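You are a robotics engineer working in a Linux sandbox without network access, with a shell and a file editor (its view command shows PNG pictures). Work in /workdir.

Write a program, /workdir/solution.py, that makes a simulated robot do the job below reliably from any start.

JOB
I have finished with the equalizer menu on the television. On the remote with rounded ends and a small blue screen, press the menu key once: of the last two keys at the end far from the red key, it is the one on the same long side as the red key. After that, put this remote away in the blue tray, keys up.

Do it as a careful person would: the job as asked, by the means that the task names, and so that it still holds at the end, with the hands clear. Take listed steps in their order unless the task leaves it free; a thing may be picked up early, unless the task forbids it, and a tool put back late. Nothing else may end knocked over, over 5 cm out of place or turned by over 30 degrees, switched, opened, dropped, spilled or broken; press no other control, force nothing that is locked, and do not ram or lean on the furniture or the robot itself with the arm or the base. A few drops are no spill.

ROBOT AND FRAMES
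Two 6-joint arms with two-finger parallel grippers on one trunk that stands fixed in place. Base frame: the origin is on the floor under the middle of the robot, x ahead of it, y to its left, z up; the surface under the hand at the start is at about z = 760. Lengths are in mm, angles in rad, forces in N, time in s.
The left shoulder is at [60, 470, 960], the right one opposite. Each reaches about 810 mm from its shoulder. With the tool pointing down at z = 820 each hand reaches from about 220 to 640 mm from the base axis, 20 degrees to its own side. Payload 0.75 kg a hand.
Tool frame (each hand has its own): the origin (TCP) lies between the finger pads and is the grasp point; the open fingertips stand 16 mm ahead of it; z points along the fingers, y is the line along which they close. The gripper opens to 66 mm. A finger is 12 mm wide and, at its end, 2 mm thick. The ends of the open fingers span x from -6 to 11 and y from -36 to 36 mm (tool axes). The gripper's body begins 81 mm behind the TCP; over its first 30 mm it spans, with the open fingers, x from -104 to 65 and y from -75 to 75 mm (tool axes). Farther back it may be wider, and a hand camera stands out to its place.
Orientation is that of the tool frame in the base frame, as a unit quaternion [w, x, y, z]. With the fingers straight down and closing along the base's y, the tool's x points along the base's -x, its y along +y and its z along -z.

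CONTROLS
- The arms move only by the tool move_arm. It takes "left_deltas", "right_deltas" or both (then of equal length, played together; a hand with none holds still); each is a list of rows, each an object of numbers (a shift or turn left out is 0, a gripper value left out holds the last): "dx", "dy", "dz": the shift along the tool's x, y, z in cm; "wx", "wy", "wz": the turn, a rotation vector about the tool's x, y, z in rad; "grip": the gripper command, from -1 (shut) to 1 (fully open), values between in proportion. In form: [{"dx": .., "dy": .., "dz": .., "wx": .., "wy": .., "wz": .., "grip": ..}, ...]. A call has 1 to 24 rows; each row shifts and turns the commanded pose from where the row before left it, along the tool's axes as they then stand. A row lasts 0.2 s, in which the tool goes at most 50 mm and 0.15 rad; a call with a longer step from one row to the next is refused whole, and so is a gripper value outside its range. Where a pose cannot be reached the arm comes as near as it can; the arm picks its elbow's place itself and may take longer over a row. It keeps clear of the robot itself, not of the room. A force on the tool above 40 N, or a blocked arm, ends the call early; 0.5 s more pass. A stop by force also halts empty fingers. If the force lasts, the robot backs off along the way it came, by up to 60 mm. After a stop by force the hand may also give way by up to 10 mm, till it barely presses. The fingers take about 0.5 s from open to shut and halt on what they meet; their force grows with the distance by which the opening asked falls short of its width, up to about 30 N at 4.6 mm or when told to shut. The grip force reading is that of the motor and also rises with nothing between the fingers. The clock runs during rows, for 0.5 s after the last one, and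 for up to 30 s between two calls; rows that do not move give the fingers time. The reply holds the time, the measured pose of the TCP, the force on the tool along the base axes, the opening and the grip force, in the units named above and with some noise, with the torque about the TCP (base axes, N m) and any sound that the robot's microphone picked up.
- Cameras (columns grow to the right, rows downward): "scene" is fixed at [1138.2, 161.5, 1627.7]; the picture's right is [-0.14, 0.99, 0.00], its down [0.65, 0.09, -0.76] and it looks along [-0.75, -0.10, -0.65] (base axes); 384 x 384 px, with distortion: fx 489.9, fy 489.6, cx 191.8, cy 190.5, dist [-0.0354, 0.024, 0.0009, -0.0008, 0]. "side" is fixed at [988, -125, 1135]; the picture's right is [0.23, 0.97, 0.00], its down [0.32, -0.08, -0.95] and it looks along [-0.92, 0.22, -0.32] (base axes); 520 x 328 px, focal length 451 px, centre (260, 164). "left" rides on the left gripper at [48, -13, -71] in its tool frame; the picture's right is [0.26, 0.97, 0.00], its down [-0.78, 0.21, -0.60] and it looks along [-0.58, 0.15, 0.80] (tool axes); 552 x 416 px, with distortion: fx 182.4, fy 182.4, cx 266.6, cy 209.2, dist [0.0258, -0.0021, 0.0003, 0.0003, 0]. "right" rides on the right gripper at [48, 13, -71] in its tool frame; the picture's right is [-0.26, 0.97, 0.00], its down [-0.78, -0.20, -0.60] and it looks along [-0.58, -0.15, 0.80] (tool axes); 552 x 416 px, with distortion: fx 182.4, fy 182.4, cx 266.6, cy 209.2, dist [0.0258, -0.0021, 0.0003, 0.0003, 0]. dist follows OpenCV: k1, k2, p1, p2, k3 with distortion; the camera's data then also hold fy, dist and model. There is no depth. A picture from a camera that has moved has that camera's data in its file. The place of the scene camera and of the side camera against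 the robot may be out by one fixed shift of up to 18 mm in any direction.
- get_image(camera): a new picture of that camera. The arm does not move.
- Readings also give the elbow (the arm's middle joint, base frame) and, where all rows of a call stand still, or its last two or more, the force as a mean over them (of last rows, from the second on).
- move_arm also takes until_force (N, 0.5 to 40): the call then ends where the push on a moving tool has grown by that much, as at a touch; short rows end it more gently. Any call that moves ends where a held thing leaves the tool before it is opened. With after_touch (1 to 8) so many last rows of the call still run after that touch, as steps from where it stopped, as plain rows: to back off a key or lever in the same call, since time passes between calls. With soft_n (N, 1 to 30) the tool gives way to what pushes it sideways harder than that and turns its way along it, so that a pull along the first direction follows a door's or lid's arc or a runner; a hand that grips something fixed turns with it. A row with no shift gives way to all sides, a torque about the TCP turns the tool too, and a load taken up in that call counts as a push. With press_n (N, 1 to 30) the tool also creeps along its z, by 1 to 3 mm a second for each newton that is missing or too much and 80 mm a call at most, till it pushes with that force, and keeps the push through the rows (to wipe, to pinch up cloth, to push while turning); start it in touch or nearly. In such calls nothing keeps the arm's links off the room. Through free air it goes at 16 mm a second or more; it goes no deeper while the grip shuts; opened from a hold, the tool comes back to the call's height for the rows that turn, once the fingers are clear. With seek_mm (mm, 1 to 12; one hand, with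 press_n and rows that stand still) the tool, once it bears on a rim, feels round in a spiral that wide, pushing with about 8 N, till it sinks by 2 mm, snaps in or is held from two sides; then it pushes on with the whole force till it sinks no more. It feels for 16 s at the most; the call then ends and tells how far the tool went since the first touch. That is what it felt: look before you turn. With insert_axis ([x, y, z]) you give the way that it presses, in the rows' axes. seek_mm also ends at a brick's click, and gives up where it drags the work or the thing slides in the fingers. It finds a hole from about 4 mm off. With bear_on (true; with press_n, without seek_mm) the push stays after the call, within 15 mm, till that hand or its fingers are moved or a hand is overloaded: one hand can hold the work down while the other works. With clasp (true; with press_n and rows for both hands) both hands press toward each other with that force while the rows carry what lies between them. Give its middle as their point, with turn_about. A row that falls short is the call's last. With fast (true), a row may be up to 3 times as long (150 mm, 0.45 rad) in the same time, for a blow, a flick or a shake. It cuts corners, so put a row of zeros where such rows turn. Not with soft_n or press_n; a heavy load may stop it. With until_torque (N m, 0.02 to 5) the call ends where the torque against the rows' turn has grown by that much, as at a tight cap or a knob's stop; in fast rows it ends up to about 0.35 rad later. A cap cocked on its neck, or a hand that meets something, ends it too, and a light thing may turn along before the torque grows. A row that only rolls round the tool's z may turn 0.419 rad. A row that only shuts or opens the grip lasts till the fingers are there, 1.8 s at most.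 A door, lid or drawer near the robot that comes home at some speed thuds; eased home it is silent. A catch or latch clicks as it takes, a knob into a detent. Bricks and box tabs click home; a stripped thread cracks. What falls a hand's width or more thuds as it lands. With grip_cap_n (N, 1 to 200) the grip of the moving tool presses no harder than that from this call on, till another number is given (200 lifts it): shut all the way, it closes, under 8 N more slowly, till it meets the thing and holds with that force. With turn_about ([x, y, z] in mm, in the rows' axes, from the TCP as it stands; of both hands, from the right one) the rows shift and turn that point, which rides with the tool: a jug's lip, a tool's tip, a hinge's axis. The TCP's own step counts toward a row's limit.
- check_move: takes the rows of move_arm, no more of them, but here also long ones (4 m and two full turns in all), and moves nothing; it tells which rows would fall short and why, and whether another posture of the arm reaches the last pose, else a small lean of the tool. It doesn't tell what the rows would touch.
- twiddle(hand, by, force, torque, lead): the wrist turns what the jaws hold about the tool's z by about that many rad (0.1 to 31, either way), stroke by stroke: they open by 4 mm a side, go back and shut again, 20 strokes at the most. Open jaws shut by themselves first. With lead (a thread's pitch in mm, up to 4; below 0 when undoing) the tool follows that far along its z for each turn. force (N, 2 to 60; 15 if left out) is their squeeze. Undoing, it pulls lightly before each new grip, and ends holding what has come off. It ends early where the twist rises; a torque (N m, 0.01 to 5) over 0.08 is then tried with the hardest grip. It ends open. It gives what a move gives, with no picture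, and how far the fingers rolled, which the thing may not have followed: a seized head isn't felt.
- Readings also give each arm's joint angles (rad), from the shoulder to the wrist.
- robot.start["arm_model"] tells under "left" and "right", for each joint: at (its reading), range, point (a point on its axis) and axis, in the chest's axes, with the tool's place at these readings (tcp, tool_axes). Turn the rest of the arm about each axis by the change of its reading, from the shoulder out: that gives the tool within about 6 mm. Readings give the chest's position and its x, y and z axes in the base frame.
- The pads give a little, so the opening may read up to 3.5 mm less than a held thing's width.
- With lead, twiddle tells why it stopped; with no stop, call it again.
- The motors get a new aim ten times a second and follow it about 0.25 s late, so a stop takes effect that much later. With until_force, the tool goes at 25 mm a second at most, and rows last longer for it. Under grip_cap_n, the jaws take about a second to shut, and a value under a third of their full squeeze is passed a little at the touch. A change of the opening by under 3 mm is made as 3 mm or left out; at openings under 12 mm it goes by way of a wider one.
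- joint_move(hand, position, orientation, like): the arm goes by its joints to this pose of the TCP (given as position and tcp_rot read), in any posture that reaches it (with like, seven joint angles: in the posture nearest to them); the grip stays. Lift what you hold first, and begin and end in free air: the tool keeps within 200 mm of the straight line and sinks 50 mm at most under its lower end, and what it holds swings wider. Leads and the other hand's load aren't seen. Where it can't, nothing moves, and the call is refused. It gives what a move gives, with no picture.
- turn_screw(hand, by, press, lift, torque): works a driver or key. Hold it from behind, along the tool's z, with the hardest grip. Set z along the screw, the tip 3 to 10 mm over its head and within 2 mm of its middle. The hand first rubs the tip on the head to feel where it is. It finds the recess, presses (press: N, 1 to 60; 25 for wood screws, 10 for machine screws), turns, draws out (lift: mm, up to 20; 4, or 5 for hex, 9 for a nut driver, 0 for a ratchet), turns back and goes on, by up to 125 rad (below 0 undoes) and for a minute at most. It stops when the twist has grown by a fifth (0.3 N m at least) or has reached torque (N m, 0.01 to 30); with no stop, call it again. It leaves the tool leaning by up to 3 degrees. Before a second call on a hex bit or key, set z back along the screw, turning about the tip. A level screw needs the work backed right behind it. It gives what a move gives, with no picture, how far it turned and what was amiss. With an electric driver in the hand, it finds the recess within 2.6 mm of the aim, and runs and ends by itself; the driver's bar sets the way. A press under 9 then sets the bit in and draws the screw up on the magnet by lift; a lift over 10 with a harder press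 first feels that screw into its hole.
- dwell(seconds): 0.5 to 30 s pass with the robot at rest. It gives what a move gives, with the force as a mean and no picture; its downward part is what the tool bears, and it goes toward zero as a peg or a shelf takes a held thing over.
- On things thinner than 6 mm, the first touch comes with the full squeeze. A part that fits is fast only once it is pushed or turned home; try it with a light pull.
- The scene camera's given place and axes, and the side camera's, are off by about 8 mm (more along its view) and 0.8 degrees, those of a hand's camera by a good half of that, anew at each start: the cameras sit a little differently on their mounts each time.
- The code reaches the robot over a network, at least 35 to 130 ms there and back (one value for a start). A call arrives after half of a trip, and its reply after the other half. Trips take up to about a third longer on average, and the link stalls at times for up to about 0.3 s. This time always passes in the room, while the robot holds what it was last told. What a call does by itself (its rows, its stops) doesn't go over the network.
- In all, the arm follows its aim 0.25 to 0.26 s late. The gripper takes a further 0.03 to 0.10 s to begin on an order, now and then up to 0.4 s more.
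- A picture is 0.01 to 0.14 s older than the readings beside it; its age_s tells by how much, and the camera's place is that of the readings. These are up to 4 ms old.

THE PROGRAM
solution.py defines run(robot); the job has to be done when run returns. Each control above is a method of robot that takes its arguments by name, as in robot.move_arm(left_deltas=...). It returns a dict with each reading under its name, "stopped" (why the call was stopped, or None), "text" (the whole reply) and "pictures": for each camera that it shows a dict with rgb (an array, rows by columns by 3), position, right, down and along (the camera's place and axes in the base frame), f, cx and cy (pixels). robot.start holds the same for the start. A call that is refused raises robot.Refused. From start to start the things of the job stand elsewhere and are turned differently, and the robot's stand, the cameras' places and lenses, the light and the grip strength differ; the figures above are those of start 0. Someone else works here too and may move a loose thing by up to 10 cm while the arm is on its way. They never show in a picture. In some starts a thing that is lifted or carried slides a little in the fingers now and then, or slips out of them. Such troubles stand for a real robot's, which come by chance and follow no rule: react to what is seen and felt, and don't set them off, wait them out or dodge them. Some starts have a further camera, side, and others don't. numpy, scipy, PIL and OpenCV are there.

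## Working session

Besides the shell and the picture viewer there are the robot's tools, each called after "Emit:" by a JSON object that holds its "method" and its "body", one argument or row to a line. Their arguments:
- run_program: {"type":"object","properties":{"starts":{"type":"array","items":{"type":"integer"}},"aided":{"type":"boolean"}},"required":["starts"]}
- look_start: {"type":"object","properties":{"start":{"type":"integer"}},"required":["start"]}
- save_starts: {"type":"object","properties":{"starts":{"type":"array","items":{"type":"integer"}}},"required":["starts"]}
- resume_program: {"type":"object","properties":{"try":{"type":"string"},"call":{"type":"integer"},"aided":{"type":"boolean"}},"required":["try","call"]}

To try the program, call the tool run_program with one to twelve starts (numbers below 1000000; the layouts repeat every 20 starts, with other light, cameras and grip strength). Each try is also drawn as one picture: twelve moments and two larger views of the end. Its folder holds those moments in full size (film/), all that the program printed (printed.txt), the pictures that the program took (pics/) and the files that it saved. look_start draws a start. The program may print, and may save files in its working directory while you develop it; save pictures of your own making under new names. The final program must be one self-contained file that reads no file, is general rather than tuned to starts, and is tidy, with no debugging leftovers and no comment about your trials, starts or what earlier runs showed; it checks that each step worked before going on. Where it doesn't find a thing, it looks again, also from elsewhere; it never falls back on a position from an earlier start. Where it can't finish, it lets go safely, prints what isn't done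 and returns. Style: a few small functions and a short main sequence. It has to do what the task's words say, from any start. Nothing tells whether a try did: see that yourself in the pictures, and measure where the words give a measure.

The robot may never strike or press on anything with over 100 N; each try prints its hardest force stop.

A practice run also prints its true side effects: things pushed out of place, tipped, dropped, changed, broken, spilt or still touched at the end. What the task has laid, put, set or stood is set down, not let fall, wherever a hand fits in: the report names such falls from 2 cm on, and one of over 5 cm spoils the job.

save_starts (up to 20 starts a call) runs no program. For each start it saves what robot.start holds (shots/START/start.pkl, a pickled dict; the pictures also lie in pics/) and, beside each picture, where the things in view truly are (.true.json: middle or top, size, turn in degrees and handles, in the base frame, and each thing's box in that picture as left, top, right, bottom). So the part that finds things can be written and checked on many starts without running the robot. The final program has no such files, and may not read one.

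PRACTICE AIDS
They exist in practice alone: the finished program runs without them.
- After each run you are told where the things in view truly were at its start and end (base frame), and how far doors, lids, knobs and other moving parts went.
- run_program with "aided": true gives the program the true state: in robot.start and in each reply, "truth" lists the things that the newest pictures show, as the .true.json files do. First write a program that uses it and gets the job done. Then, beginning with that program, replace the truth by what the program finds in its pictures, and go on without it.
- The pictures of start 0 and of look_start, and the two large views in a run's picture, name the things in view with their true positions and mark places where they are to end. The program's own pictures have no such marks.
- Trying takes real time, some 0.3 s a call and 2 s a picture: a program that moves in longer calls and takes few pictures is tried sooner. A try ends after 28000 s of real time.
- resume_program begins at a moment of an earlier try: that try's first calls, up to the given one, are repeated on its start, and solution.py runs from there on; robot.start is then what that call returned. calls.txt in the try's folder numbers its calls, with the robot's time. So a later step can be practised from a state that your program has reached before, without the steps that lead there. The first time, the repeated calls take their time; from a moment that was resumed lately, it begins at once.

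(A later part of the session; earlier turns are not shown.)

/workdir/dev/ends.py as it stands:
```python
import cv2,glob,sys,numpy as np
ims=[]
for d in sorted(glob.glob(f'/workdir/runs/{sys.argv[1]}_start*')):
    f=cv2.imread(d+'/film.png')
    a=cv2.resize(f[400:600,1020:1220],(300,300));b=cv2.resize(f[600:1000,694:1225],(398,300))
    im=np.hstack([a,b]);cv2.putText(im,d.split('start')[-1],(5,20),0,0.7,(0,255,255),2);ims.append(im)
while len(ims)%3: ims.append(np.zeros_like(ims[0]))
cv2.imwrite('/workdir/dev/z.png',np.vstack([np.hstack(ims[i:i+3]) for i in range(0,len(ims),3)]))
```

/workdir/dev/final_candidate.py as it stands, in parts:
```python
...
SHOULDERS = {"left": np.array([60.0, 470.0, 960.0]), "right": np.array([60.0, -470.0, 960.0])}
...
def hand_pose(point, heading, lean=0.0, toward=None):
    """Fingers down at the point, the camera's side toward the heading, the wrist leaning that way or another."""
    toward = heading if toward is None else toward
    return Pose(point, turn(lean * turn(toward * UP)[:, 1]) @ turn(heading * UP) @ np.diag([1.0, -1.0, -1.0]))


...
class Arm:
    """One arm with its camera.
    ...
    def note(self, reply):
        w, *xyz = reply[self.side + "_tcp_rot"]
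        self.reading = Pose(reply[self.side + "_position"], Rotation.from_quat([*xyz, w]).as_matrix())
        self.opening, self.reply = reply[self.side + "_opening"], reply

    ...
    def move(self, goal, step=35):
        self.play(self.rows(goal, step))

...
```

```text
truly, parts that move: universal remote menu key slides from 0 (shut) to 1 (open) mm: -0 at the start, -0 to -0 on the way, -0 at the end; universal remote quieter key slides from 0 (shut) to 1 (open) mm: -0 at the start, -0 to -0 on the way, -0 at the end; universal remote mute key slides from 0 (shut) to 1 (open) mm: -0 at the start, -0 to -0 on the way, -0 at the end; universal remote down key slides from 0 (shut) to 1 (open) mm: -0 at the start, -0 to -0 on the way, -0 at the end; universal remote left key slides from 0 (shut) to 1 (open) mm: -0 at the start, -0 to -0 on the way, -0 at the end; universal remote louder key slides from 0 (shut) to 1 (open) mm: -0 at the start, -0 to -0 on the way, -0 at the end; universal remote aspect key slides from 0 (shut) to 1 (open) mm: -0 at the start, -0 to -0 on the way, -0 at the end; universal remote right key slides from 0 (shut) to 1 (open) mm: -0 at the start, -0 to -0 on the way, -0 at the end
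Trouble: stopped in row 5 (right hand): the held thing left the tool; the commanded pose is now the measured one
Trouble: stopped in row 3 (left hand): the held thing left the tool; the commanded pose is now the measured one
Trouble: stopped in row 3 (left hand): the held thing left the tool; the commanded pose is now the measured one
Done: press the menu key once
Done: lay the remote in the tray, keys up
Done: take the hands away

start 2013: the program ran to its end; ended at 155 s after 146 calls; force stops 0; side effects: none; picture: runs/019_start2013/film.png
truly, at the start (base frame, mm): universal remote menu key middle [440.0, -159.0, 779.0], slid to -0.0 (shut 0.0, open 1.0); universal remote middle [404.0, -104.0, 769.0], turned 45.0 degrees; blue parts tray top [430.0, 130.0, 764.0], turned 0.0 degrees; universal remote quieter key middle [424.0, -146.0, 779.0], slid to -0.0 (shut 0.0, open 1.0); universal remote left key middle [413.0, -135.0, 779.0], slid to -0.0 (shut 0.0, open 1.0); universal remote aspect key middle [402.0, -123.0, 779.0], slid to -0.0 (shut 0.0, open 1.0); universal remote down key middle [435.0, -135.0, 779.0], slid to -0.0 (shut 0.0, open 1.0); universal remote up key middle [412.0, -113.0, 779.0], slid to -0.0 (shut 0.0, open 1.0); universal remote louder key middle [446.0, -125.0, 779.0], slid to -0.0 (shut 0.0, open 1.0); universal remote mute key middle [458.0, -140.0, 779.0], slid to -0.0 (shut 0.0, open 1.0); universal remote right key middle [434.0, -113.0, 779.0], slid to -0.0 (shut 0.0, open 1.0); universal remote av key middle [423.0, -102.0, 779.0], slid to -0.0 (shut 0.0, open 1.0); universal remote power key middle [344.0, -62.0, 779.0], slid to -0.0 (shut 0.0, open 1.0); universal remote source key middle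 [362.0, -44.0, 779.0], slid to -0.0 (shut 0.0, open 1.0); parts tray middle [430.0, 130.0, 785.0], turned 0.0 degrees; light pen plug middle [536.0, -299.0, 767.0], turned 0.0 degrees
truly, at the end (base frame, mm): universal remote menu key middle [425.0, 66.0, 783.0], slid to -0.0 (shut 0.0, open 1.0); universal remote middle [439.0, 130.0, 773.0], turned -1.0 degrees; blue parts tray top [432.0, 140.0, 764.0], turned -2.0 degrees; universal remote power key middle [427.0, 202.0, 783.0], slid to -0.0 (shut 0.0, open 1.0); universal remote source key middle [453.0, 202.0, 783.0], slid to -0.0 (shut 0.0, open 1.0); parts tray middle [432.0, 140.0, 785.0], turned -2.0 degrees; light pen plug middle [536.0, -299.0, 767.0], turned 0.0 degrees; universal remote aspect key middle [424.0, 118.0, 783.0], slid to -0.0 (shut 0.0, open 1.0); universal remote up key middle [439.0, 118.0, 783.0], slid to -0.0 (shut 0.0, open 1.0); universal remote av key middle [454.0, 118.0, 783.0], slid to -0.0 (shut 0.0, open 1.0); universal remote left key middle [423.0, 102.0, 783.0], slid to -0.0 (shut 0.0, open 1.0); universal remote right key middle [453.0, 102.0, 783.0], slid to -0.0 (shut 0.0, open 1.0); universal remote quieter key middle [423.0, 86.0, 783.0], slid to -0.0 (shut 0.0, open 1.0); universal remote down key middle [438.0, 86.0, 783.0], slid to -0.0 (shut 0.0, open 1.0); light pen middle [576.0, -395.0, 767.0], turned -90.0 degrees; universal remote louder key middle [453.0, 86.0, 783.0], slid to -0.0 (shut 0.0, open 1.0)
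truly, parts that move: universal remote menu key slides from 0 (shut) to 1 (open) mm: -0 at the start, -0 to -0 on the way, -0 at the end; universal remote quieter key slides from 0 (shut) to 1 (open) mm: -0 at the start, -0 to -0 on the way, -0 at the end; universal remote left key slides from 0 (shut) to 1 (open) mm: -0 at the start, -0 to -0 on the way, -0 at the end; universal remote aspect key slides from 0 (shut) to 1 (open) mm: -0 at the start, -0 to -0 on the way, -0 at the end; universal remote down key slides from 0 (shut) to 1 (open) mm: -0 at the start, -0 to -0 on the way, -0 at the end; universal remote up key slides from 0 (shut) to 1 (open) mm: -0 at the start, -0 to -0 on the way, -0 at the end; universal remote louder key slides from 0 (shut) to 1 (open) mm: -0 at the start, -0 to -0 on the way, -0 at the end; universal remote mute key slides from 0 (shut) to 1 (open) mm: -0 at the start, -0 to -0 on the way, -0 at the end
Trouble: stopped in row 1 (right hand): the held thing left the tool; the commanded pose is now the measured one
Trouble: stopped in row 1 (left hand): the held thing left the tool; the commanded pose is now the measured one
Trouble: stopped in row 3 (left hand): the held thing left the tool; the commanded pose is now the measured one
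Done: press the menu key once
Done: lay the remote in the tray, keys up
Done: take the hands away

start 2014: the program ran to its end; ended at 98 s after 79 calls; force stops 0; side effects: none; picture: runs/019_start2014/film.png
truly, at the start (base frame, mm): universal remote menu key middle [393.0, -138.0, 779.0], slid to -0.0 (shut 0.0, open 1.0); universal remote middle [450.0, -106.0, 769.0], turned -49.0 degrees; blue parts tray top [430.0, 130.0, 764.0], turned 0.0 degrees; universal remote mute key middle [410.0, -158.0, 779.0], slid to -0.0 (shut 0.0, open 1.0); universal remote louder key middle [427.0, -146.0, 779.0], slid to -0.0 (shut 0.0, open 1.0); universal remote down key middle [417.0, -135.0, 779.0], slid to -0.0 (shut 0.0, open 1.0); universal remote quieter key middle [407.0, -124.0, 779.0], slid to -0.0 (shut 0.0, open 1.0); universal remote right key middle [439.0, -136.0, 779.0], slid to -0.0 (shut 0.0, open 1.0); universal remote left key middle [419.0, -113.0, 779.0], slid to -0.0 (shut 0.0, open 1.0); universal remote av key middle [451.0, -125.0, 779.0], slid to -0.0 (shut 0.0, open 1.0); universal remote up key middle [441.0, -114.0, 779.0], slid to -0.0 (shut 0.0, open 1.0); universal remote aspect key middle [431.0, -103.0, 779.0], slid to -0.0 (shut 0.0, open 1.0); parts tray middle [430.0, 130.0, 785.0], turned 0.0 degrees; universal remote source key middle [513.0, -68.0, 779.0], slid to -0.0 (shut 0.0, open 1.0); universal remote power key middle [496.0, -49.0, 779.0], slid to -0.0 (shut 0.0, open 1.0); light pen plug middle [536.0, -299.0, 767.0], turned 0.0 degrees
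truly, at the end (base frame, mm): universal remote menu key middle [416.0, 61.0, 783.0], slid to -0.0 (shut 0.0, open 1.0); universal remote middle [430.0, 125.0, 773.0], turned -1.0 degrees; blue parts tray top [430.0, 130.0, 764.0], turned 0.0 degrees; universal remote power key middle [418.0, 197.0, 783.0], slid to -0.0 (shut 0.0, open 1.0); universal remote source key middle [444.0, 197.0, 783.0], slid to -0.0 (shut 0.0, open 1.0); light pen plug middle [536.0, -299.0, 767.0], turned 0.0 degrees; parts tray middle [430.0, 130.0, 785.0], turned 0.0 degrees; universal remote aspect key middle [415.0, 113.0, 783.0], slid to -0.0 (shut 0.0, open 1.0); universal remote up key middle [430.0, 113.0, 783.0], slid to -0.0 (shut 0.0, open 1.0); universal remote av key middle [445.0, 113.0, 783.0], slid to -0.0 (shut 0.0, open 1.0); universal remote left key middle [415.0, 97.0, 783.0], slid to -0.0 (shut 0.0, open 1.0); universal remote right key middle [445.0, 97.0, 783.0], slid to -0.0 (shut 0.0, open 1.0); universal remote quieter key middle [414.0, 81.0, 783.0], slid to -0.0 (shut 0.0, open 1.0); universal remote down key middle [429.0, 81.0, 783.0], slid to -0.0 (shut 0.0, open 1.0); light pen middle [576.0, -395.0, 767.0], turned -90.0 degrees; power board switch middle [615.0, 323.0, 796.0], turned to 12.0 degrees (shut -12.0, open 12.0)
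truly, parts that move: universal remote menu key slides from 0 (shut) to 1 (open) mm: -0 at the start, -0 to -0 on the way, -0 at the end; universal remote mute key slides from 0 (shut) to 1 (open) mm: -0 at the start, -0 to -0 on the way, -0 at the end; universal remote louder key slides from 0 (shut) to 1 (open) mm: -0 at the start, -0 to -0 on the way, -0 at the end; universal remote down key slides from 0 (shut) to 1 (open) mm: -0 at the start, -0 to -0 on the way, -0 at the end; universal remote quieter key slides from 0 (shut) to 1 (open) mm: -0 at the start, -0 to -0 on the way, -0 at the end; universal remote right key slides from 0 (shut) to 1 (open) mm: -0 at the start, -0 to -0 on the way, -0 at the end; universal remote left key slides from 0 (shut) to 1 (open) mm: -0 at the start, -0 to -0 on the way, -0 at the end; universal remote av key slides from 0 (shut) to 1 (open) mm: -0 at the start, -0 to -0 on the way, -0 at the end
Done: press the menu key once
Done: lay the remote in the tray, keys up
Done: take the hands away

start 2015: the program ran to its end; ended at 104 s after 82 calls; force stops 0; side effects: none; picture: runs/019_start2015/film.png
truly, at the start (base frame, mm): universal remote menu key middle [383.0, -102.0, 779.0], slid to -0.0 (shut 0.0, open 1.0); universal remote middle [437.0, -65.0, 769.0], turned -44.0 degrees; blue parts tray top [430.0, 180.0, 764.0], turned 0.0 degrees; universal remote quieter key middle [396.0, -86.0, 779.0], slid to -0.0 (shut 0.0, open 1.0); universal remote mute key middle [402.0, -120.0, 779.0], slid to -0.0 (shut 0.0, open 1.0); parts tray middle [430.0, 180.0, 785.0], turned 0.0 degrees; universal remote down key middle [406.0, -97.0, 779.0], slid to -0.0 (shut 0.0, open 1.0); universal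 remote left key middle [407.0, -75.0, 779.0], slid to -0.0 (shut 0.0, open 1.0); universal remote louder key middle [417.0, -107.0, 779.0], slid to -0.0 (shut 0.0, open 1.0); universal remote aspect key middle [418.0, -63.0, 779.0], slid to -0.0 (shut 0.0, open 1.0); universal remote right key middle [428.0, -96.0, 779.0], slid to -0.0 (shut 0.0, open 1.0); universal remote up key middle [429.0, -74.0, 779.0], slid to -0.0 (shut 0.0, open 1.0); universal remote av key middle [439.0, -84.0, 779.0], slid to -0.0 (shut 0.0, open 1.0); universal remote power key middle [478.0, -4.0, 779.0], slid to -0.0 (shut 0.0, open 1.0); universal remote source key middle [497.0, -23.0, 779.0], slid to -0.0 (shut 0.0, open 1.0); power adapter middle [648.0, 203.0, 811.0], turned -78.0 degrees
truly, at the end (base frame, mm): universal remote menu key middle [432.0, 115.0, 783.0], slid to -0.0 (shut 0.0, open 1.0); universal remote middle [442.0, 179.0, 773.0], turned 2.0 degrees; blue parts tray top [430.0, 180.0, 764.0], turned 0.0 degrees; universal remote power key middle [427.0, 251.0, 783.0], slid to -0.0 (shut 0.0, open 1.0); universal remote source key middle [453.0, 252.0, 783.0], slid to -0.0 (shut 0.0, open 1.0); universal remote aspect key middle [428.0, 167.0, 783.0], slid to -0.0 (shut 0.0, open 1.0); parts tray middle [430.0, 180.0, 785.0], turned 0.0 degrees; universal remote up key middle [443.0, 167.0, 783.0], slid to -0.0 (shut 0.0, open 1.0); universal remote left key middle [428.0, 151.0, 783.0], slid to -0.0 (shut 0.0, open 1.0); universal remote av key middle [458.0, 168.0, 783.0], slid to -0.0 (shut 0.0, open 1.0); universal remote quieter key middle [429.0, 135.0, 783.0], slid to -0.0 (shut 0.0, open 1.0); universal remote right key middle [458.0, 152.0, 783.0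], slid to -0.0 (shut 0.0, open 1.0); universal remote down key middle [444.0, 136.0, 783.0], slid to -0.0 (shut 0.0, open 1.0); universal remote louder key middle [459.0, 136.0, 783.0], slid to -0.0 (shut 0.0, open 1.0); light pen plug middle [536.0, -249.0, 767.0], turned 0.0 degrees; universal remote mute key middle [458.0, 116.0, 783.0], slid to -0.0 (shut 0.0, open 1.0)
truly, parts that move: universal remote menu key slides from 0 (shut) to 1 (open) mm: -0 at the start, -0 to -0 on the way, -0 at the end; universal remote quieter key slides from 0 (shut) to 1 (open) mm: -0 at the start, -0 to -0 on the way, -0 at the end; universal remote mute key slides from 0 (shut) to 1 (open) mm: -0 at the start, -0 to -0 on the way, -0 at the end; universal remote down key slides from 0 (shut) to 1 (open) mm: -0 at the start, -0 to -0 on the way, -0 at the end; universal remote left key slides from 0 (shut) to 1 (open) mm: -0 at the start, -0 to -0 on the way, -0 at the end; universal remote louder key slides from 0 (shut) to 1 (open) mm: -0 at the start, -0 to -0 on the way, -0 at the end; universal remote aspect key slides from 0 (shut) to 1 (open) mm: -0 at the start, -0 to -0 on the way, -0 at the end; universal remote right key slides from 0 (shut) to 1 (open) mm: -0 at the start, -0 to -0 on the way, -0 at the end
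Done: press the menu key once
Done: lay the remote in the tray, keys up
Done: take the hands away

start 2016: the program ran to its end; ended at 99 s after 79 calls; force stops 0; side effects: none; picture: runs/019_start2016/film.png
truly, at the start (base frame, mm): universal remote menu key middle [375.0, -160.0, 779.0], slid to -0.0 (shut 0.0, open 1.0); universal remote middle [405.0, -102.0, 769.0], turned -16.0 degrees; blue parts tray top [430.0, 130.0, 764.0], turned 0.0 degrees; parts tray middle [430.0, 130.0, 785.0], turned 0.0 degrees; universal remote mute key middle [400.0, -167.0, 779.0], slid to -0.0 (shut 0.0, open 1.0); universal remote down key middle [393.0, -144.0, 779.0], slid to -0.0 (shut 0.0, open 1.0); universal remote quieter key middle [379.0, -140.0, 779.0], slid to -0.0 (shut 0.0, open 1.0); universal remote louder key middle [408.0, -148.0, 779.0], slid to -0.0 (shut 0.0, open 1.0); universal remote left key middle [383.0, -125.0, 779.0], slid to -0.0 (shut 0.0, open 1.0); universal remote right key middle [412.0, -133.0, 779.0], slid to -0.0 (shut 0.0, open 1.0); universal remote up key middle [402.0, -114.0, 779.0], slid to -0.0 (shut 0.0, open 1.0); universal remote aspect key middle [387.0, -110.0, 779.0], slid to -0.0 (shut 0.0, open 1.0); universal remote av key middle [416.0, -118.0, 779.0], slid to -0.0 (shut 0.0, open 1.0); universal remote power key middle [412.0, -29.0, 779.0], slid to -0.0 (shut 0.0, open 1.0); universal remote source key middle [437.0, -36.0, 779.0], slid to -0.0 (shut 0.0, open 1.0); power adapter middle [648.0, 153.0, 811.0], turned -78.0 degrees
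truly, at the end (base frame, mm): universal remote menu key middle [413.0, 60.0, 783.0], slid to -0.0 (shut 0.0, open 1.0); universal remote middle [429.0, 124.0, 773.0], turned -2.0 degrees; blue parts tray top [430.0, 130.0, 764.0], turned 0.0 degrees; universal remote power key middle [418.0, 196.0, 783.0], slid to -0.0 (shut 0.0, open 1.0); universal remote source key middle [444.0, 195.0, 783.0], slid to -0.0 (shut 0.0, open 1.0); light pen plug middle [536.0, -299.0, 767.0], turned 0.0 degrees; parts tray middle [430.0, 130.0, 785.0], turned 0.0 degrees; universal remote aspect key middle [413.0, 112.0, 783.0], slid to -0.0 (shut 0.0, open 1.0); universal remote up key middle [428.0, 112.0, 783.0], slid to -0.0 (shut 0.0, open 1.0); universal remote av key middle [443.0, 111.0, 783.0], slid to -0.0 (shut 0.0, open 1.0); universal remote left key middle [413.0, 96.0, 783.0], slid to -0.0 (shut 0.0, open 1.0); universal remote right key middle [443.0, 95.0, 783.0], slid to -0.0 (shut 0.0, open 1.0); universal remote quieter key middle [412.0, 80.0, 783.0], slid to -0.0 (shut 0.0, open 1.0); light pen middle [576.0, -395.0, 767.0], turned -90.0 degrees; universal remote down key middle [427.0, 80.0, 783.0], slid to -0.0 (shut 0.0, open 1.0); power board switch middle [615.0, 323.0, 796.0], turned to 12.0 degrees (shut -12.0, open 12.0)
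truly, parts that move: universal remote menu key slides from 0 (shut) to 1 (open) mm: -0 at the start, -0 to -0 on the way, -0 at the end; universal remote mute key slides from 0 (shut) to 1 (open) mm: -0 at the start, -0 to -0 on the way, -0 at the end; universal remote down key slides from 0 (shut) to 1 (open) mm: -0 at the start, -0 to -0 on the way, -0 at the end; universal remote quieter key slides from 0 (shut) to 1 (open) mm: -0 at the start, -0 to -0 on the way, -0 at the end; universal remote louder key slides from 0 (shut) to 1 (open) mm: -0 at the start, -0 to -0 on the way, -0 at the end; universal remote left key slides from 0 (shut) to 1 (open) mm: -0 at the start, -0 to -0 on the way, -0 at the end; universal remote right key slides from 0 (shut) to 1 (open) mm: -0 at the start, -0 to -0 on the way, -0 at the end; universal remote up key slides from 0 (shut) to 1 (open) mm: -0 at the start, -0 to -0 on the way, -0 at the end
Done: press the menu key once
Done: lay the remote in the tray, keys up
Done: take the hands away

start 2017: the program ran to its end; ended at 75 s after 55 calls; force stops 0; side effects: none; picture: runs/019_start2017/film.png
truly, at the start (base frame, mm): universal remote menu key middle [381.0, -6.0, 779.0], slid to -0.0 (shut 0.0, open 1.0); universal remote middle [390.0, 59.0, 769.0], turned 4.0 degrees; blue parts tray top [380.0, 480.0, 764.0], turned 0.0 degrees; universal remote left key middle [377.0, 30.0, 779.0], slid to -0.0 (shut 0.0, open 1.0); universal remote quieter key middle [378.0, 14.0, 779.0], slid to -0.0 (shut 0.0, open 1.0); universal remote aspect key middle [376.0, 46.0, 779.0], slid to -0.0 (shut 0.0, open 1.0); universal remote down key middle [393.0, 15.0, 779.0], slid to -0.0 (shut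 0.0, open 1.0); universal remote up key middle [391.0, 47.0, 779.0], slid to -0.0 (shut 0.0, open 1.0); universal remote right key middle [407.0, 32.0, 779.0], slid to -0.0 (shut 0.0, open 1.0); universal remote louder key middle [408.0, 16.0, 779.0], slid to -0.0 (shut 0.0, open 1.0); universal remote mute key middle [407.0, -4.0, 779.0], slid to -0.0 (shut 0.0, open 1.0); universal remote av key middle [406.0, 48.0, 779.0], slid to -0.0 (shut 0.0, open 1.0); universal remote power key middle [372.0, 130.0, 779.0], slid to -0.0 (shut 0.0, open 1.0); universal remote source key middle [398.0, 132.0, 779.0], slid to -0.0 (shut 0.0, open 1.0); light pen plug middle [486.0, 51.0, 767.0], turned 0.0 degrees; light pen middle [526.0, -45.0, 767.0], turned -90.0 degrees
truly, at the end (base frame, mm): universal remote menu key middle [375.0, 406.0, 783.0], slid to -0.0 (shut 0.0, open 1.0); universal remote middle [389.0, 470.0, 773.0], turned -1.0 degrees; blue parts tray top [380.0, 480.0, 764.0], turned 0.0 degrees; universal remote mute key middle [401.0, 406.0, 783.0], slid to -0.0 (shut 0.0, open 1.0); universal remote quieter key middle [374.0, 426.0, 783.0], slid to -0.0 (shut 0.0, open 1.0); universal remote down key middle [389.0, 426.0, 783.0], slid to -0.0 (shut 0.0, open 1.0); universal remote left key middle [374.0, 442.0, 783.0], slid to -0.0 (shut 0.0, open 1.0); universal remote louder key middle [404.0, 426.0, 783.0], slid to -0.0 (shut 0.0, open 1.0); universal remote right key middle [404.0, 442.0, 783.0], slid to -0.0 (shut 0.0, open 1.0); universal remote aspect key middle [374.0, 458.0, 783.0], slid to -0.0 (shut 0.0, open 1.0); universal remote up key middle [389.0, 458.0, 783.0], slid to -0.0 (shut 0.0, open 1.0); universal remote av key middle [404.0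, 458.0, 783.0], slid to -0.0 (shut 0.0, open 1.0); parts tray middle [380.0, 480.0, 785.0], turned 0.0 degrees; universal remote power key middle [377.0, 542.0, 783.0], slid to -0.0 (shut 0.0, open 1.0); universal remote source key middle [403.0, 542.0, 783.0], slid to -0.0 (shut 0.0, open 1.0); light pen cord middle [499.0, -207.0, 763.0]
truly, parts that move: universal remote menu key slides from 0 (shut) to 1 (open) mm: -0 at the start, -0 to -0 on the way, -0 at the end; universal remote left key slides from 0 (shut) to 1 (open) mm: -0 at the start, -0 to -0 on the way, -0 at the end; universal remote quieter key slides from 0 (shut) to 1 (open) mm: -0 at the start, -0 to -0 on the way, -0 at the end; universal remote aspect key slides from 0 (shut) to 1 (open) mm: -0 at the start, -0 to -0 on the way, -0 at the end; universal remote down key slides from 0 (shut) to 1 (open) mm: -0 at the start, -0 to -0 on the way, -0 at the end; universal remote up key slides from 0 (shut) to 1 (open) mm: -0 at the start, -0 to -0 on the way, -0 at the end; universal remote right key slides from 0 (shut) to 1 (open) mm: -0 at the start, -0 to -0 on the way, -0 at the end; universal remote louder key slides from 0 (shut) to 1 (open) mm: -0 at the start, -0 to -0 on the way, -0 at the end
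Done: press the menu key once
Done: lay the remote in the tray, keys up
Done: take the hands away

start 2018: the program ran to its end; ended at 87 s after 78 calls; force stops 0; side effects: none; picture: runs/019_start2018/film.png
truly, at the start (base frame, mm): universal remote menu key middle [421.0, -180.0, 779.0], slid to -0.0 (shut 0.0, open 1.0); universal remote middle [395.0, -120.0, 769.0], turned 35.0 degrees; blue parts tray top [480.0, 180.0, 764.0], turned 0.0 degrees; universal remote source key middle [364.0, -54.0, 779.0], slid to -0.0 (shut 0.0, open 1.0); parts tray middle [480.0, 180.0, 785.0], turned 0.0 degrees; universal remote power key middle [343.0, -69.0, 779.0], slid to -0.0 (shut 0.0, open 1.0); universal remote aspect key middle [390.0, -139.0, 779.0], slid to -0.0 (shut 0.0, open 1.0); universal remote left key middle [399.0, -152.0, 779.0], slid to -0.0 (shut 0.0, open 1.0); universal remote up key middle [402.0, -130.0, 779.0], slid to -0.0 (shut 0.0, open 1.0); universal remote quieter key middle [408.0, -165.0, 779.0], slid to -0.0 (shut 0.0, open 1.0); universal remote av key middle [414.0, -121.0, 779.0], slid to -0.0 (shut 0.0, open 1.0); universal remote down key middle [420.0, -156.0, 779.0], slid to -0.0 (shut 0.0, open 1.0); universal remote right key middle [423.0, -134.0, 779.0], slid to -0.0 (shut 0.0, open 1.0); universal remote louder key middle [433.0, -147.0, 779.0], slid to -0.0 (shut 0.0, open 1.0); universal remote mute key middle [442.0, -165.0, 779.0], slid to -0.0 (shut 0.0, open 1.0); light pen plug middle [586.0, -249.0, 767.0], turned 0.0 degrees
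truly, at the end (base frame, mm): universal remote menu key middle [489.0, 105.0, 783.0], slid to -0.0 (shut 0.0, open 1.0); universal remote middle [500.0, 170.0, 773.0], turned 2.0 degrees; blue parts tray top [480.0, 180.0, 764.0], turned 0.0 degrees; universal remote power key middle [485.0, 241.0, 783.0], slid to -0.0 (shut 0.0, open 1.0); universal remote source key middle [511.0, 242.0, 783.0], slid to -0.0 (shut 0.0, open 1.0); parts tray middle [480.0, 180.0, 785.0], turned 0.0 degrees; universal remote aspect key middle [485.0, 157.0, 783.0], slid to -0.0 (shut 0.0, open 1.0); universal remote up key middle [500.0, 158.0, 783.0], slid to -0.0 (shut 0.0, open 1.0); universal remote left key middle [486.0, 141.0, 783.0], slid to -0.0 (shut 0.0, open 1.0); universal remote av key middle [515.0, 158.0, 783.0], slid to -0.0 (shut 0.0, open 1.0); universal remote quieter key middle [486.0, 125.0, 783.0], slid to -0.0 (shut 0.0, open 1.0); universal remote right key middle [516.0, 142.0, 783.0], slid to -0.0 (shut 0.0, open 1.0); universal remote down key middle [501.0, 126.0, 783.0], slid to -0.0 (shut 0.0, open 1.0); universal remote louder key middle [516.0, 126.0, 783.0], slid to -0.0 (shut 0.0, open 1.0); light pen plug middle [586.0, -249.0, 767.0], turned 0.0 degrees; universal remote mute key middle [515.0, 106.0, 783.0], slid to -0.0 (shut 0.0, open 1.0)
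truly, parts that move: universal remote menu key slides from 0 (shut) to 1 (open) mm: -0 at the start, -0 to -0 on the way, -0 at the end; universal remote source key slides from 0 (shut) to 1 (open) mm: -0 at the start, -0 to -0 on the way, -0 at the end; universal remote power key slides from 0 (shut) to 1 (open) mm: -0 at the start, -0 to -0 on the way, -0 at the end; universal remote aspect key slides from 0 (shut) to 1 (open) mm: -0 at the start, -0 to -0 on the way, -0 at the end; universal remote left key slides from 0 (shut) to 1 (open) mm: -0 at the start, -0 to -0 on the way, -0 at the end; universal remote up key slides from 0 (shut) to 1 (open) mm: -0 at the start, -0 to -0 on the way, -0 at the end; universal remote quieter key slides from 0 (shut) to 1 (open) mm: -0 at the start, -0 to -0 on the way, -0 at the end; universal remote av key slides from 0 (shut) to 1 (open) mm: -0 at the start, -0 to -0 on the way, -0 at the end
Done: press the menu key once
Done: lay the remote in the tray, keys up
Done: take the hands away

start 2019: the program ran to its end; ended at 87 s after 78 calls; force stops 0; side effects: none; picture: runs/019_start2019/film.png
truly, at the start (base frame, mm): universal remote menu key middle [353.0, -177.0, 779.0], slid to -0.0 (shut 0.0, open 1.0); universal remote middle [340.0, -113.0, 769.0], turned 23.0 degrees; blue parts tray top [380.0, 130.0, 764.0], turned 0.0 degrees; parts tray middle [380.0, 130.0, 785.0], turned 0.0 degrees; universal remote source key middle [324.0, -42.0, 779.0], slid to -0.0 (shut 0.0, open 1.0); universal remote power key middle [300.0, -52.0, 779.0], slid to -0.0 (shut 0.0, open 1.0); light pen plug middle [486.0, -299.0, 767.0], turned 0.0 degrees; universal remote mute key middle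 [377.0, -167.0, 779.0], slid to -0.0 (shut 0.0, open 1.0); universal remote quieter key middle [344.0, -159.0, 779.0], slid to -0.0 (shut 0.0, open 1.0); universal remote down key middle [357.0, -154.0, 779.0], slid to -0.0 (shut 0.0, open 1.0); universal remote louder key middle [371.0, -148.0, 779.0], slid to -0.0 (shut 0.0, open 1.0); universal remote left key middle [337.0, -145.0, 779.0], slid to -0.0 (shut 0.0, open 1.0); universal remote right key middle [365.0, -133.0, 779.0], slid to -0.0 (shut 0.0, open 1.0); light pen middle [526.0, -395.0, 767.0], turned -90.0 degrees; universal remote aspect key middle [331.0, -130.0, 779.0], slid to -0.0 (shut 0.0, open 1.0); universal remote up key middle [345.0, -124.0, 779.0], slid to -0.0 (shut 0.0, open 1.0)
truly, at the end (base frame, mm): universal remote menu key middle [386.0, 60.0, 783.0], slid to -0.0 (shut 0.0, open 1.0); universal remote middle [396.0, 124.0, 773.0], turned 3.0 degrees; blue parts tray top [380.0, 130.0, 764.0], turned 0.0 degrees; universal remote power key middle [379.0, 195.0, 783.0], slid to -0.0 (shut 0.0, open 1.0); universal remote source key middle [405.0, 197.0, 783.0], slid to -0.0 (shut 0.0, open 1.0); light pen plug middle [486.0, -299.0, 767.0], turned 0.0 degrees; parts tray middle [380.0, 130.0, 785.0], turned 0.0 degrees; universal remote aspect key middle [381.0, 111.0, 783.0], slid to -0.0 (shut 0.0, open 1.0); universal remote up key middle [396.0, 112.0, 783.0], slid to -0.0 (shut 0.0, open 1.0); universal remote av key middle [411.0, 113.0, 783.0], slid to -0.0 (shut 0.0, open 1.0); light pen middle [526.0, -395.0, 767.0], turned -90.0 degrees; universal remote left key middle [382.0, 95.0, 783.0], slid to -0.0 (shut 0.0, open 1.0); universal remote right key middle [412.0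, 97.0, 783.0], slid to -0.0 (shut 0.0, open 1.0); universal remote quieter key middle [383.0, 79.0, 783.0], slid to -0.0 (shut 0.0, open 1.0); universal remote down key middle [398.0, 80.0, 783.0], slid to -0.0 (shut 0.0, open 1.0); universal remote louder key middle [413.0, 81.0, 783.0], slid to -0.0 (shut 0.0, open 1.0)
truly, parts that move: universal remote menu key slides from 0 (shut) to 1 (open) mm: -0 at the start, -0 to -0 on the way, -0 at the end; universal remote source key slides from 0 (shut) to 1 (open) mm: -0 at the start, -0 to -0 on the way, -0 at the end; universal remote power key slides from 0 (shut) to 1 (open) mm: -0 at the start, -0 to -0 on the way, -0 at the end; universal remote mute key slides from 0 (shut) to 1 (open) mm: -0 at the start, -0 to -0 on the way, -0 at the end; universal remote quieter key slides from 0 (shut) to 1 (open) mm: -0 at the start, -0 to -0 on the way, -0 at the end; universal remote down key slides from 0 (shut) to 1 (open) mm: -0 at the start, -0 to -0 on the way, -0 at the end; universal remote louder key slides from 0 (shut) to 1 (open) mm: -0 at the start, -0 to -0 on the way, -0 at the end; universal remote left key slides from 0 (shut) to 1 (open) mm: -0 at the start, -0 to -0 on the way, -0 at the end
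Done: press the menu key once
Done: lay the remote in the tray, keys up
Done: take the hands away
```

```bash
cd /workdir && python3 dev/ends.py 019; for d in runs/019_start*; do echo $d $(tail -1 $d/calls.txt); done; ls runs/019_start2013/pics/*.png | xargs -n1 basename | tr '\n' ' '; cmp solution.py dev/final_candidate.py && echo same
```

```text
runs/019_start2010 82 108.7 s move_arm
runs/019_start2011 78 94.6 s move_arm
runs/019_start2012 141 152.3 s move_arm
runs/019_start2013 146 155.3 s move_arm
runs/019_start2014 79 97.9 s move_arm
runs/019_start2015 82 104.0 s move_arm
runs/019_start2016 79 99.0 s move_arm
runs/019_start2017 55 74.7 s move_arm
runs/019_start2018 78 86.6 s move_arm
runs/019_start2019 78 87.2 s move_arm
000_left.png 000_right.png 000_scene.png 000_side.png 001_right.png 005_right.png 008_right.png 010_right.png 012_right.png 015_right.png 017_right.png 022_right.png 023_scene.png 025_right.png 028_right.png 030_right.png 032_right.png 034_right.png 036_right.png 043_right.png 048_right.png 049_scene.png 052_right.png 055_right.png 057_right.png 059_right.png 061_right.png 063_right.png 070_right.png 073_right.png 080_right.png 081_scene.png 085_left.png 086_scene.png 088_left.png 090_left.png 093_left.png 095_left.png 097_left.png 105_left.png 106_scene.png 108_left.png 109_scene.png 111_left.png 113_left.png 116_left.png 118_left.png 120_left.png 127_left.png 128_scene.png 130_left.png 131_scene.png 133_left.png 135_left.png 137_left.png 140_left.png 142_left.png 147_left.png 150_left.png 152_scene.png 153_left.png 156_scene.png 157_left.png 164_left.png same
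```

View /workdir/runs/019_start2013/film.png

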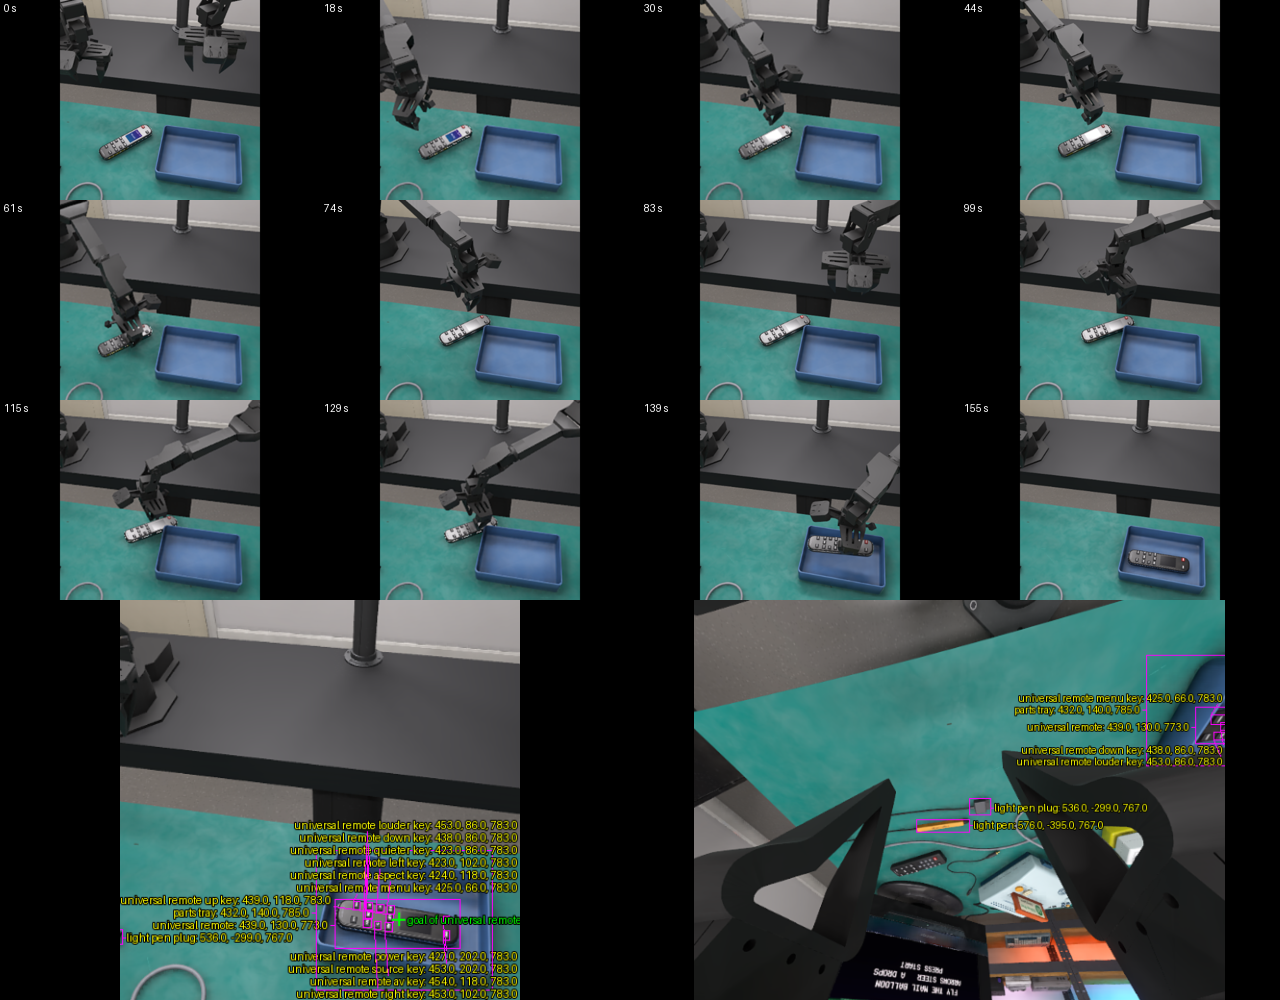

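View /workdir/dev/z.png

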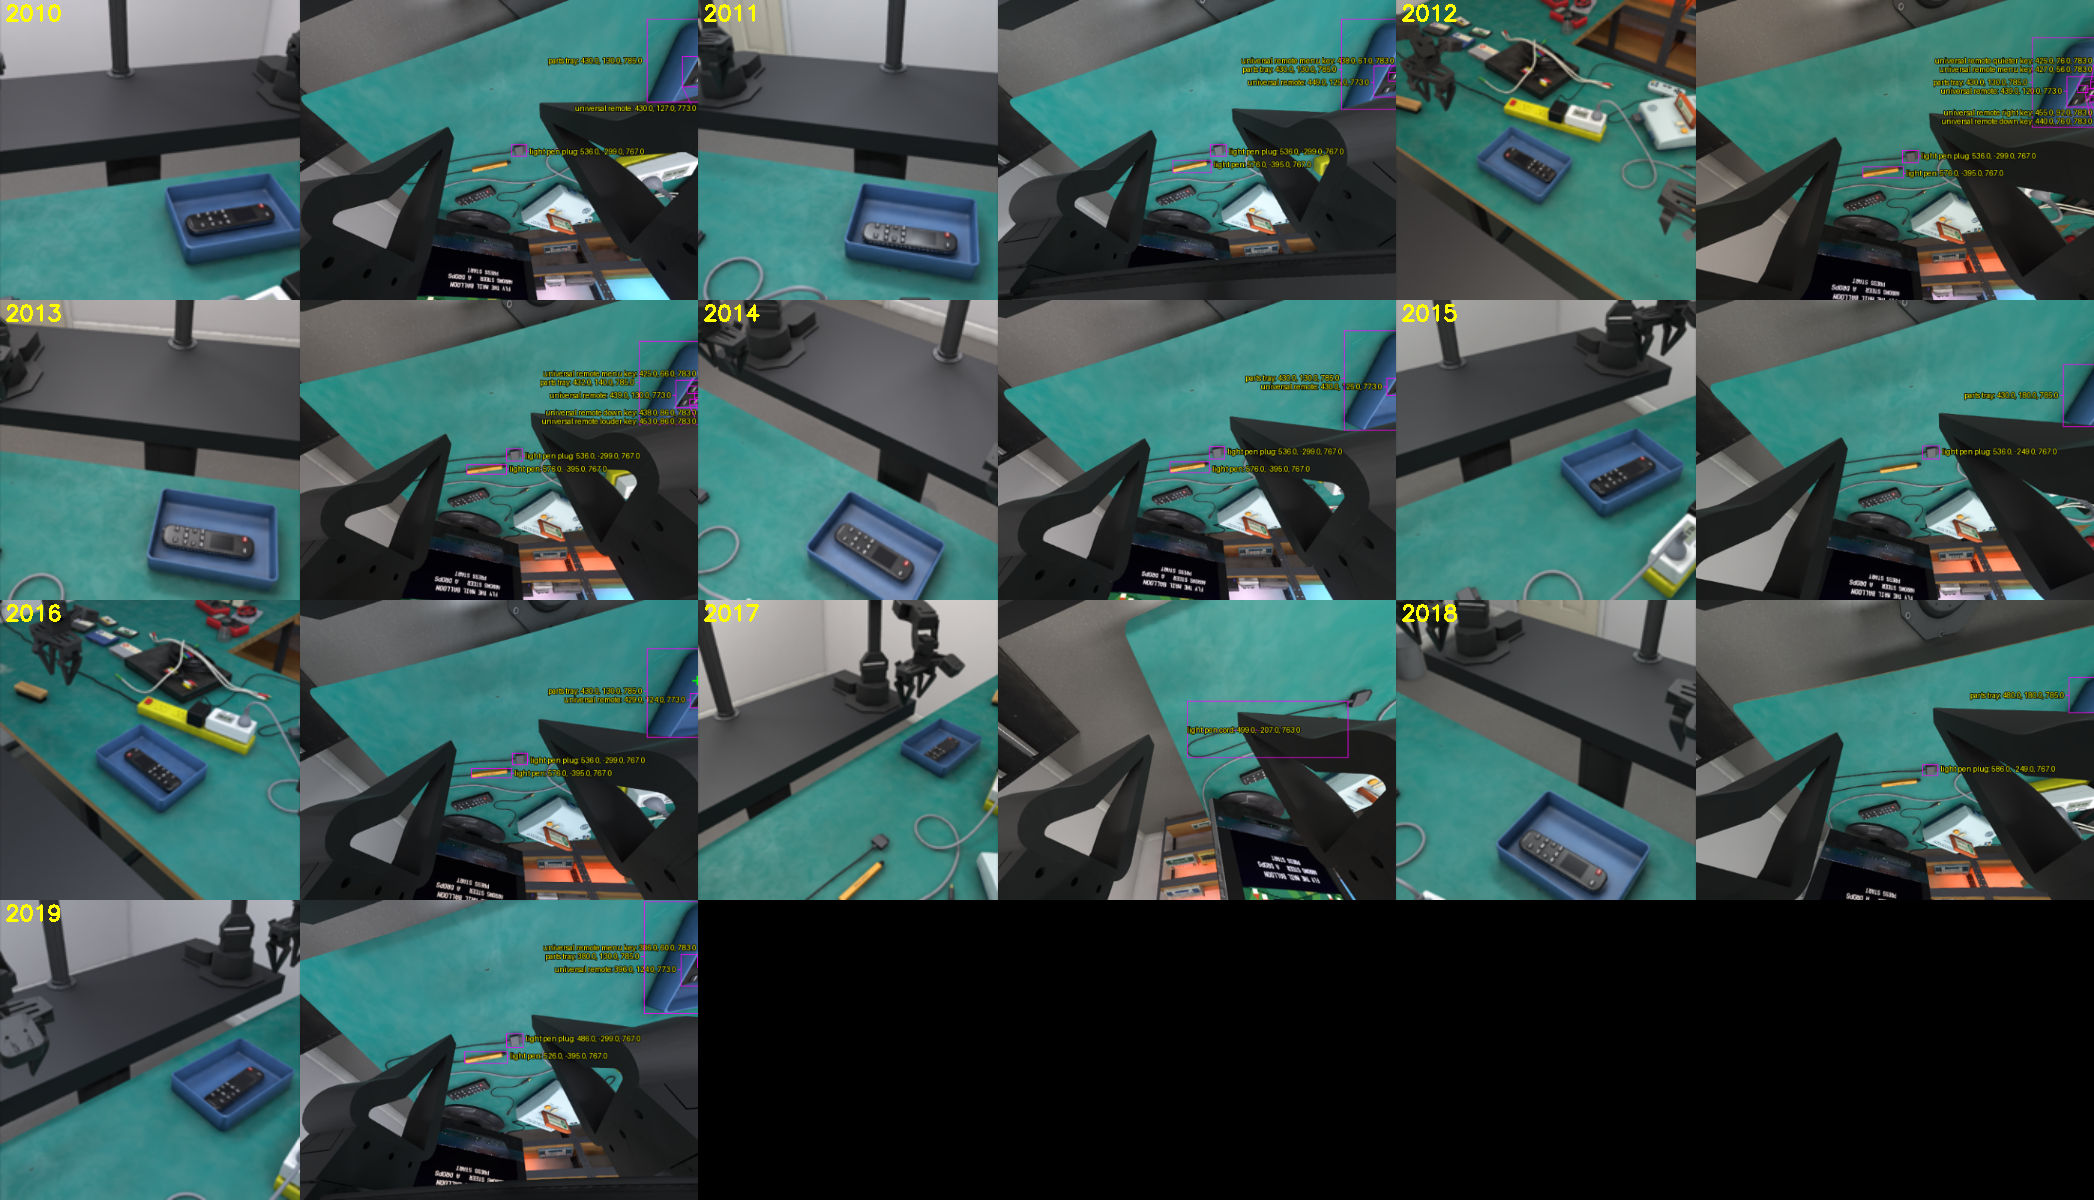

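```bash
cd /workdir && python3 - <<'E'
import cv2,numpy as np
d='runs/019_start2013/pics/'
ims=[]
for n in ['131_scene','152_scene','142_left','147_left','150_left','153_left']:
    im=cv2.imread(d+n+'.png');im=cv2.resize(im,(int(im.shape[1]*300/im.shape[0]),300));cv2.putText(im,n,(5,290),0,0.6,(0,255,255),2);ims.append(im)
cv2.imwrite('dev/z.png',np.hstack(ims))
E
cp dev/final_candidate.py solution.py; cat >> solution.py <<'E'


def run(robot):
    w, *xyz = robot.start["right_tcp_rot"]
    arm = Arm.__new__(Arm)
    arm.robot, arm.side, arm.shoulder, arm.skew = robot, "right", SHOULDERS["right"], np.eye(3)
    arm.note(robot.start)
    arm.aim = arm.reading
    arm.move(hand_pose([380, -330, 1040], np.pi - 0.1, 0.6))
    cv2.imwrite("tv.png", robot.get_image(camera="right")["pictures"]["right"]["rgb"][:, :, ::-1])
E
```

```text
(no output)
```

View /workdir/dev/z.png

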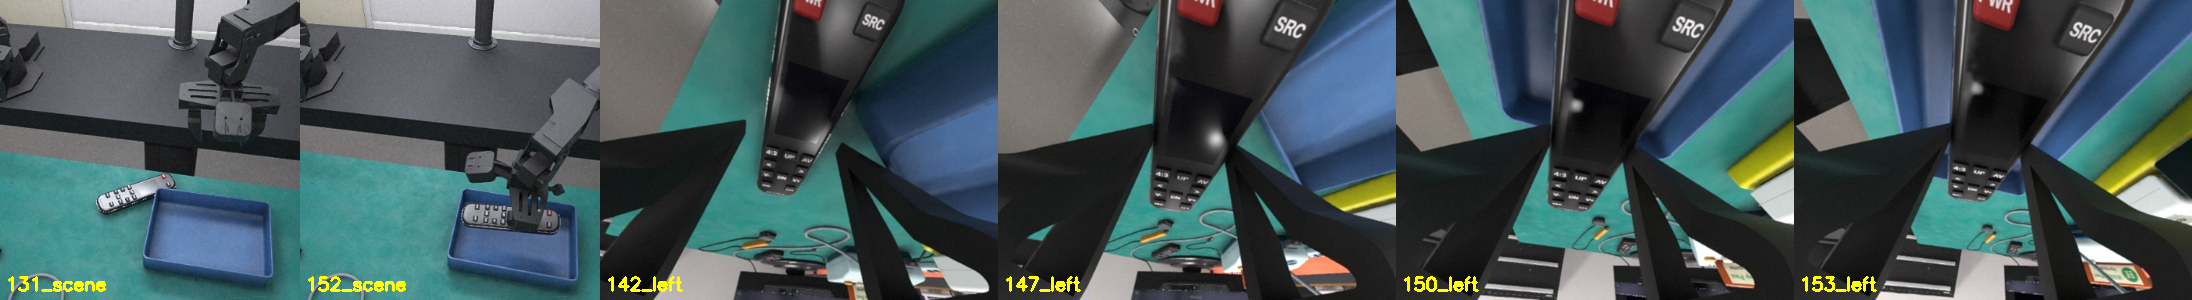

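Emit:
{"method": "resume_program", "body": {
  "try": "019_start2013",
  "call": 146
}}

```text
start 2013: the program ran to its end; ended at 157 s after 2 calls; force stops 0; side effects: none; picture: runs/020_start2013/film.png
truly, at the start (base frame, mm): universal remote menu key middle [440.0, -159.0, 779.0], slid to -0.0 (shut 0.0, open 1.0); universal remote middle [404.0, -104.0, 769.0], turned 45.0 degrees; blue parts tray top [430.0, 130.0, 764.0], turned 0.0 degrees; universal remote quieter key middle [424.0, -146.0, 779.0], slid to -0.0 (shut 0.0, open 1.0); universal remote left key middle [413.0, -135.0, 779.0], slid to -0.0 (shut 0.0, open 1.0); universal remote aspect key middle [402.0, -123.0, 779.0], slid to -0.0 (shut 0.0, open 1.0); universal remote down key middle [435.0, -135.0, 779.0], slid to -0.0 (shut 0.0, open 1.0); universal remote up key middle [412.0, -113.0, 779.0], slid to -0.0 (shut 0.0, open 1.0); universal remote louder key middle [446.0, -125.0, 779.0], slid to -0.0 (shut 0.0, open 1.0); universal remote mute key middle [458.0, -140.0, 779.0], slid to -0.0 (shut 0.0, open 1.0); universal remote right key middle [434.0, -113.0, 779.0], slid to -0.0 (shut 0.0, open 1.0); universal remote av key middle [423.0, -102.0, 779.0], slid to -0.0 (shut 0.0, open 1.0); universal remote power key middle [344.0, -62.0, 779.0], slid to -0.0 (shut 0.0, open 1.0); universal remote source key middle [362.0, -44.0, 779.0], slid to -0.0 (shut 0.0, open 1.0); parts tray middle [430.0, 130.0, 785.0], turned 0.0 degrees; light pen plug middle [536.0, -299.0, 767.0], turned 0.0 degrees
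truly, at the end (base frame, mm): universal remote menu key middle [425.0, 66.0, 783.0], slid to -0.0 (shut 0.0, open 1.0); universal remote middle [439.0, 130.0, 773.0], turned -1.0 degrees; blue parts tray top [432.0, 140.0, 764.0], turned -2.0 degrees; universal remote power key middle [427.0, 202.0, 783.0], slid to -0.0 (shut 0.0, open 1.0); universal remote source key middle [453.0, 202.0, 783.0], slid to -0.0 (shut 0.0, open 1.0); light pen plug middle [536.0, -299.0, 767.0], turned 0.0 degrees; parts tray middle [432.0, 140.0, 785.0], turned -2.0 degrees; universal remote aspect key middle [424.0, 118.0, 783.0], slid to -0.0 (shut 0.0, open 1.0); universal remote up key middle [439.0, 118.0, 783.0], slid to -0.0 (shut 0.0, open 1.0); universal remote av key middle [454.0, 118.0, 783.0], slid to -0.0 (shut 0.0, open 1.0); universal remote left key middle [423.0, 102.0, 783.0], slid to -0.0 (shut 0.0, open 1.0); universal remote right key middle [453.0, 102.0, 783.0], slid to -0.0 (shut 0.0, open 1.0); universal remote quieter key middle [423.0, 86.0, 783.0], slid to -0.0 (shut 0.0, open 1.0); light pen middle [576.0, -395.0, 767.0], turned -90.0 degrees; universal remote down key middle [438.0, 86.0, 783.0], slid to -0.0 (shut 0.0, open 1.0); universal remote louder key middle [453.0, 86.0, 783.0], slid to -0.0 (shut 0.0, open 1.0)
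truly, parts that move: universal remote menu key slides from 0 (shut) to 1 (open) mm: -0 at the start, -0 to -0 on the way, -0 at the end; universal remote quieter key slides from 0 (shut) to 1 (open) mm: -0 at the start, -0 to -0 on the way, -0 at the end; universal remote left key slides from 0 (shut) to 1 (open) mm: -0 at the start, -0 to -0 on the way, -0 at the end; universal remote aspect key slides from 0 (shut) to 1 (open) mm: -0 at the start, -0 to -0 on the way, -0 at the end; universal remote down key slides from 0 (shut) to 1 (open) mm: -0 at the start, -0 to -0 on the way, -0 at the end; universal remote up key slides from 0 (shut) to 1 (open) mm: -0 at the start, -0 to -0 on the way, -0 at the end; universal remote louder key slides from 0 (shut) to 1 (open) mm: -0 at the start, -0 to -0 on the way, -0 at the end; universal remote mute key slides from 0 (shut) to 1 (open) mm: -0 at the start, -0 to -0 on the way, -0 at the end
```

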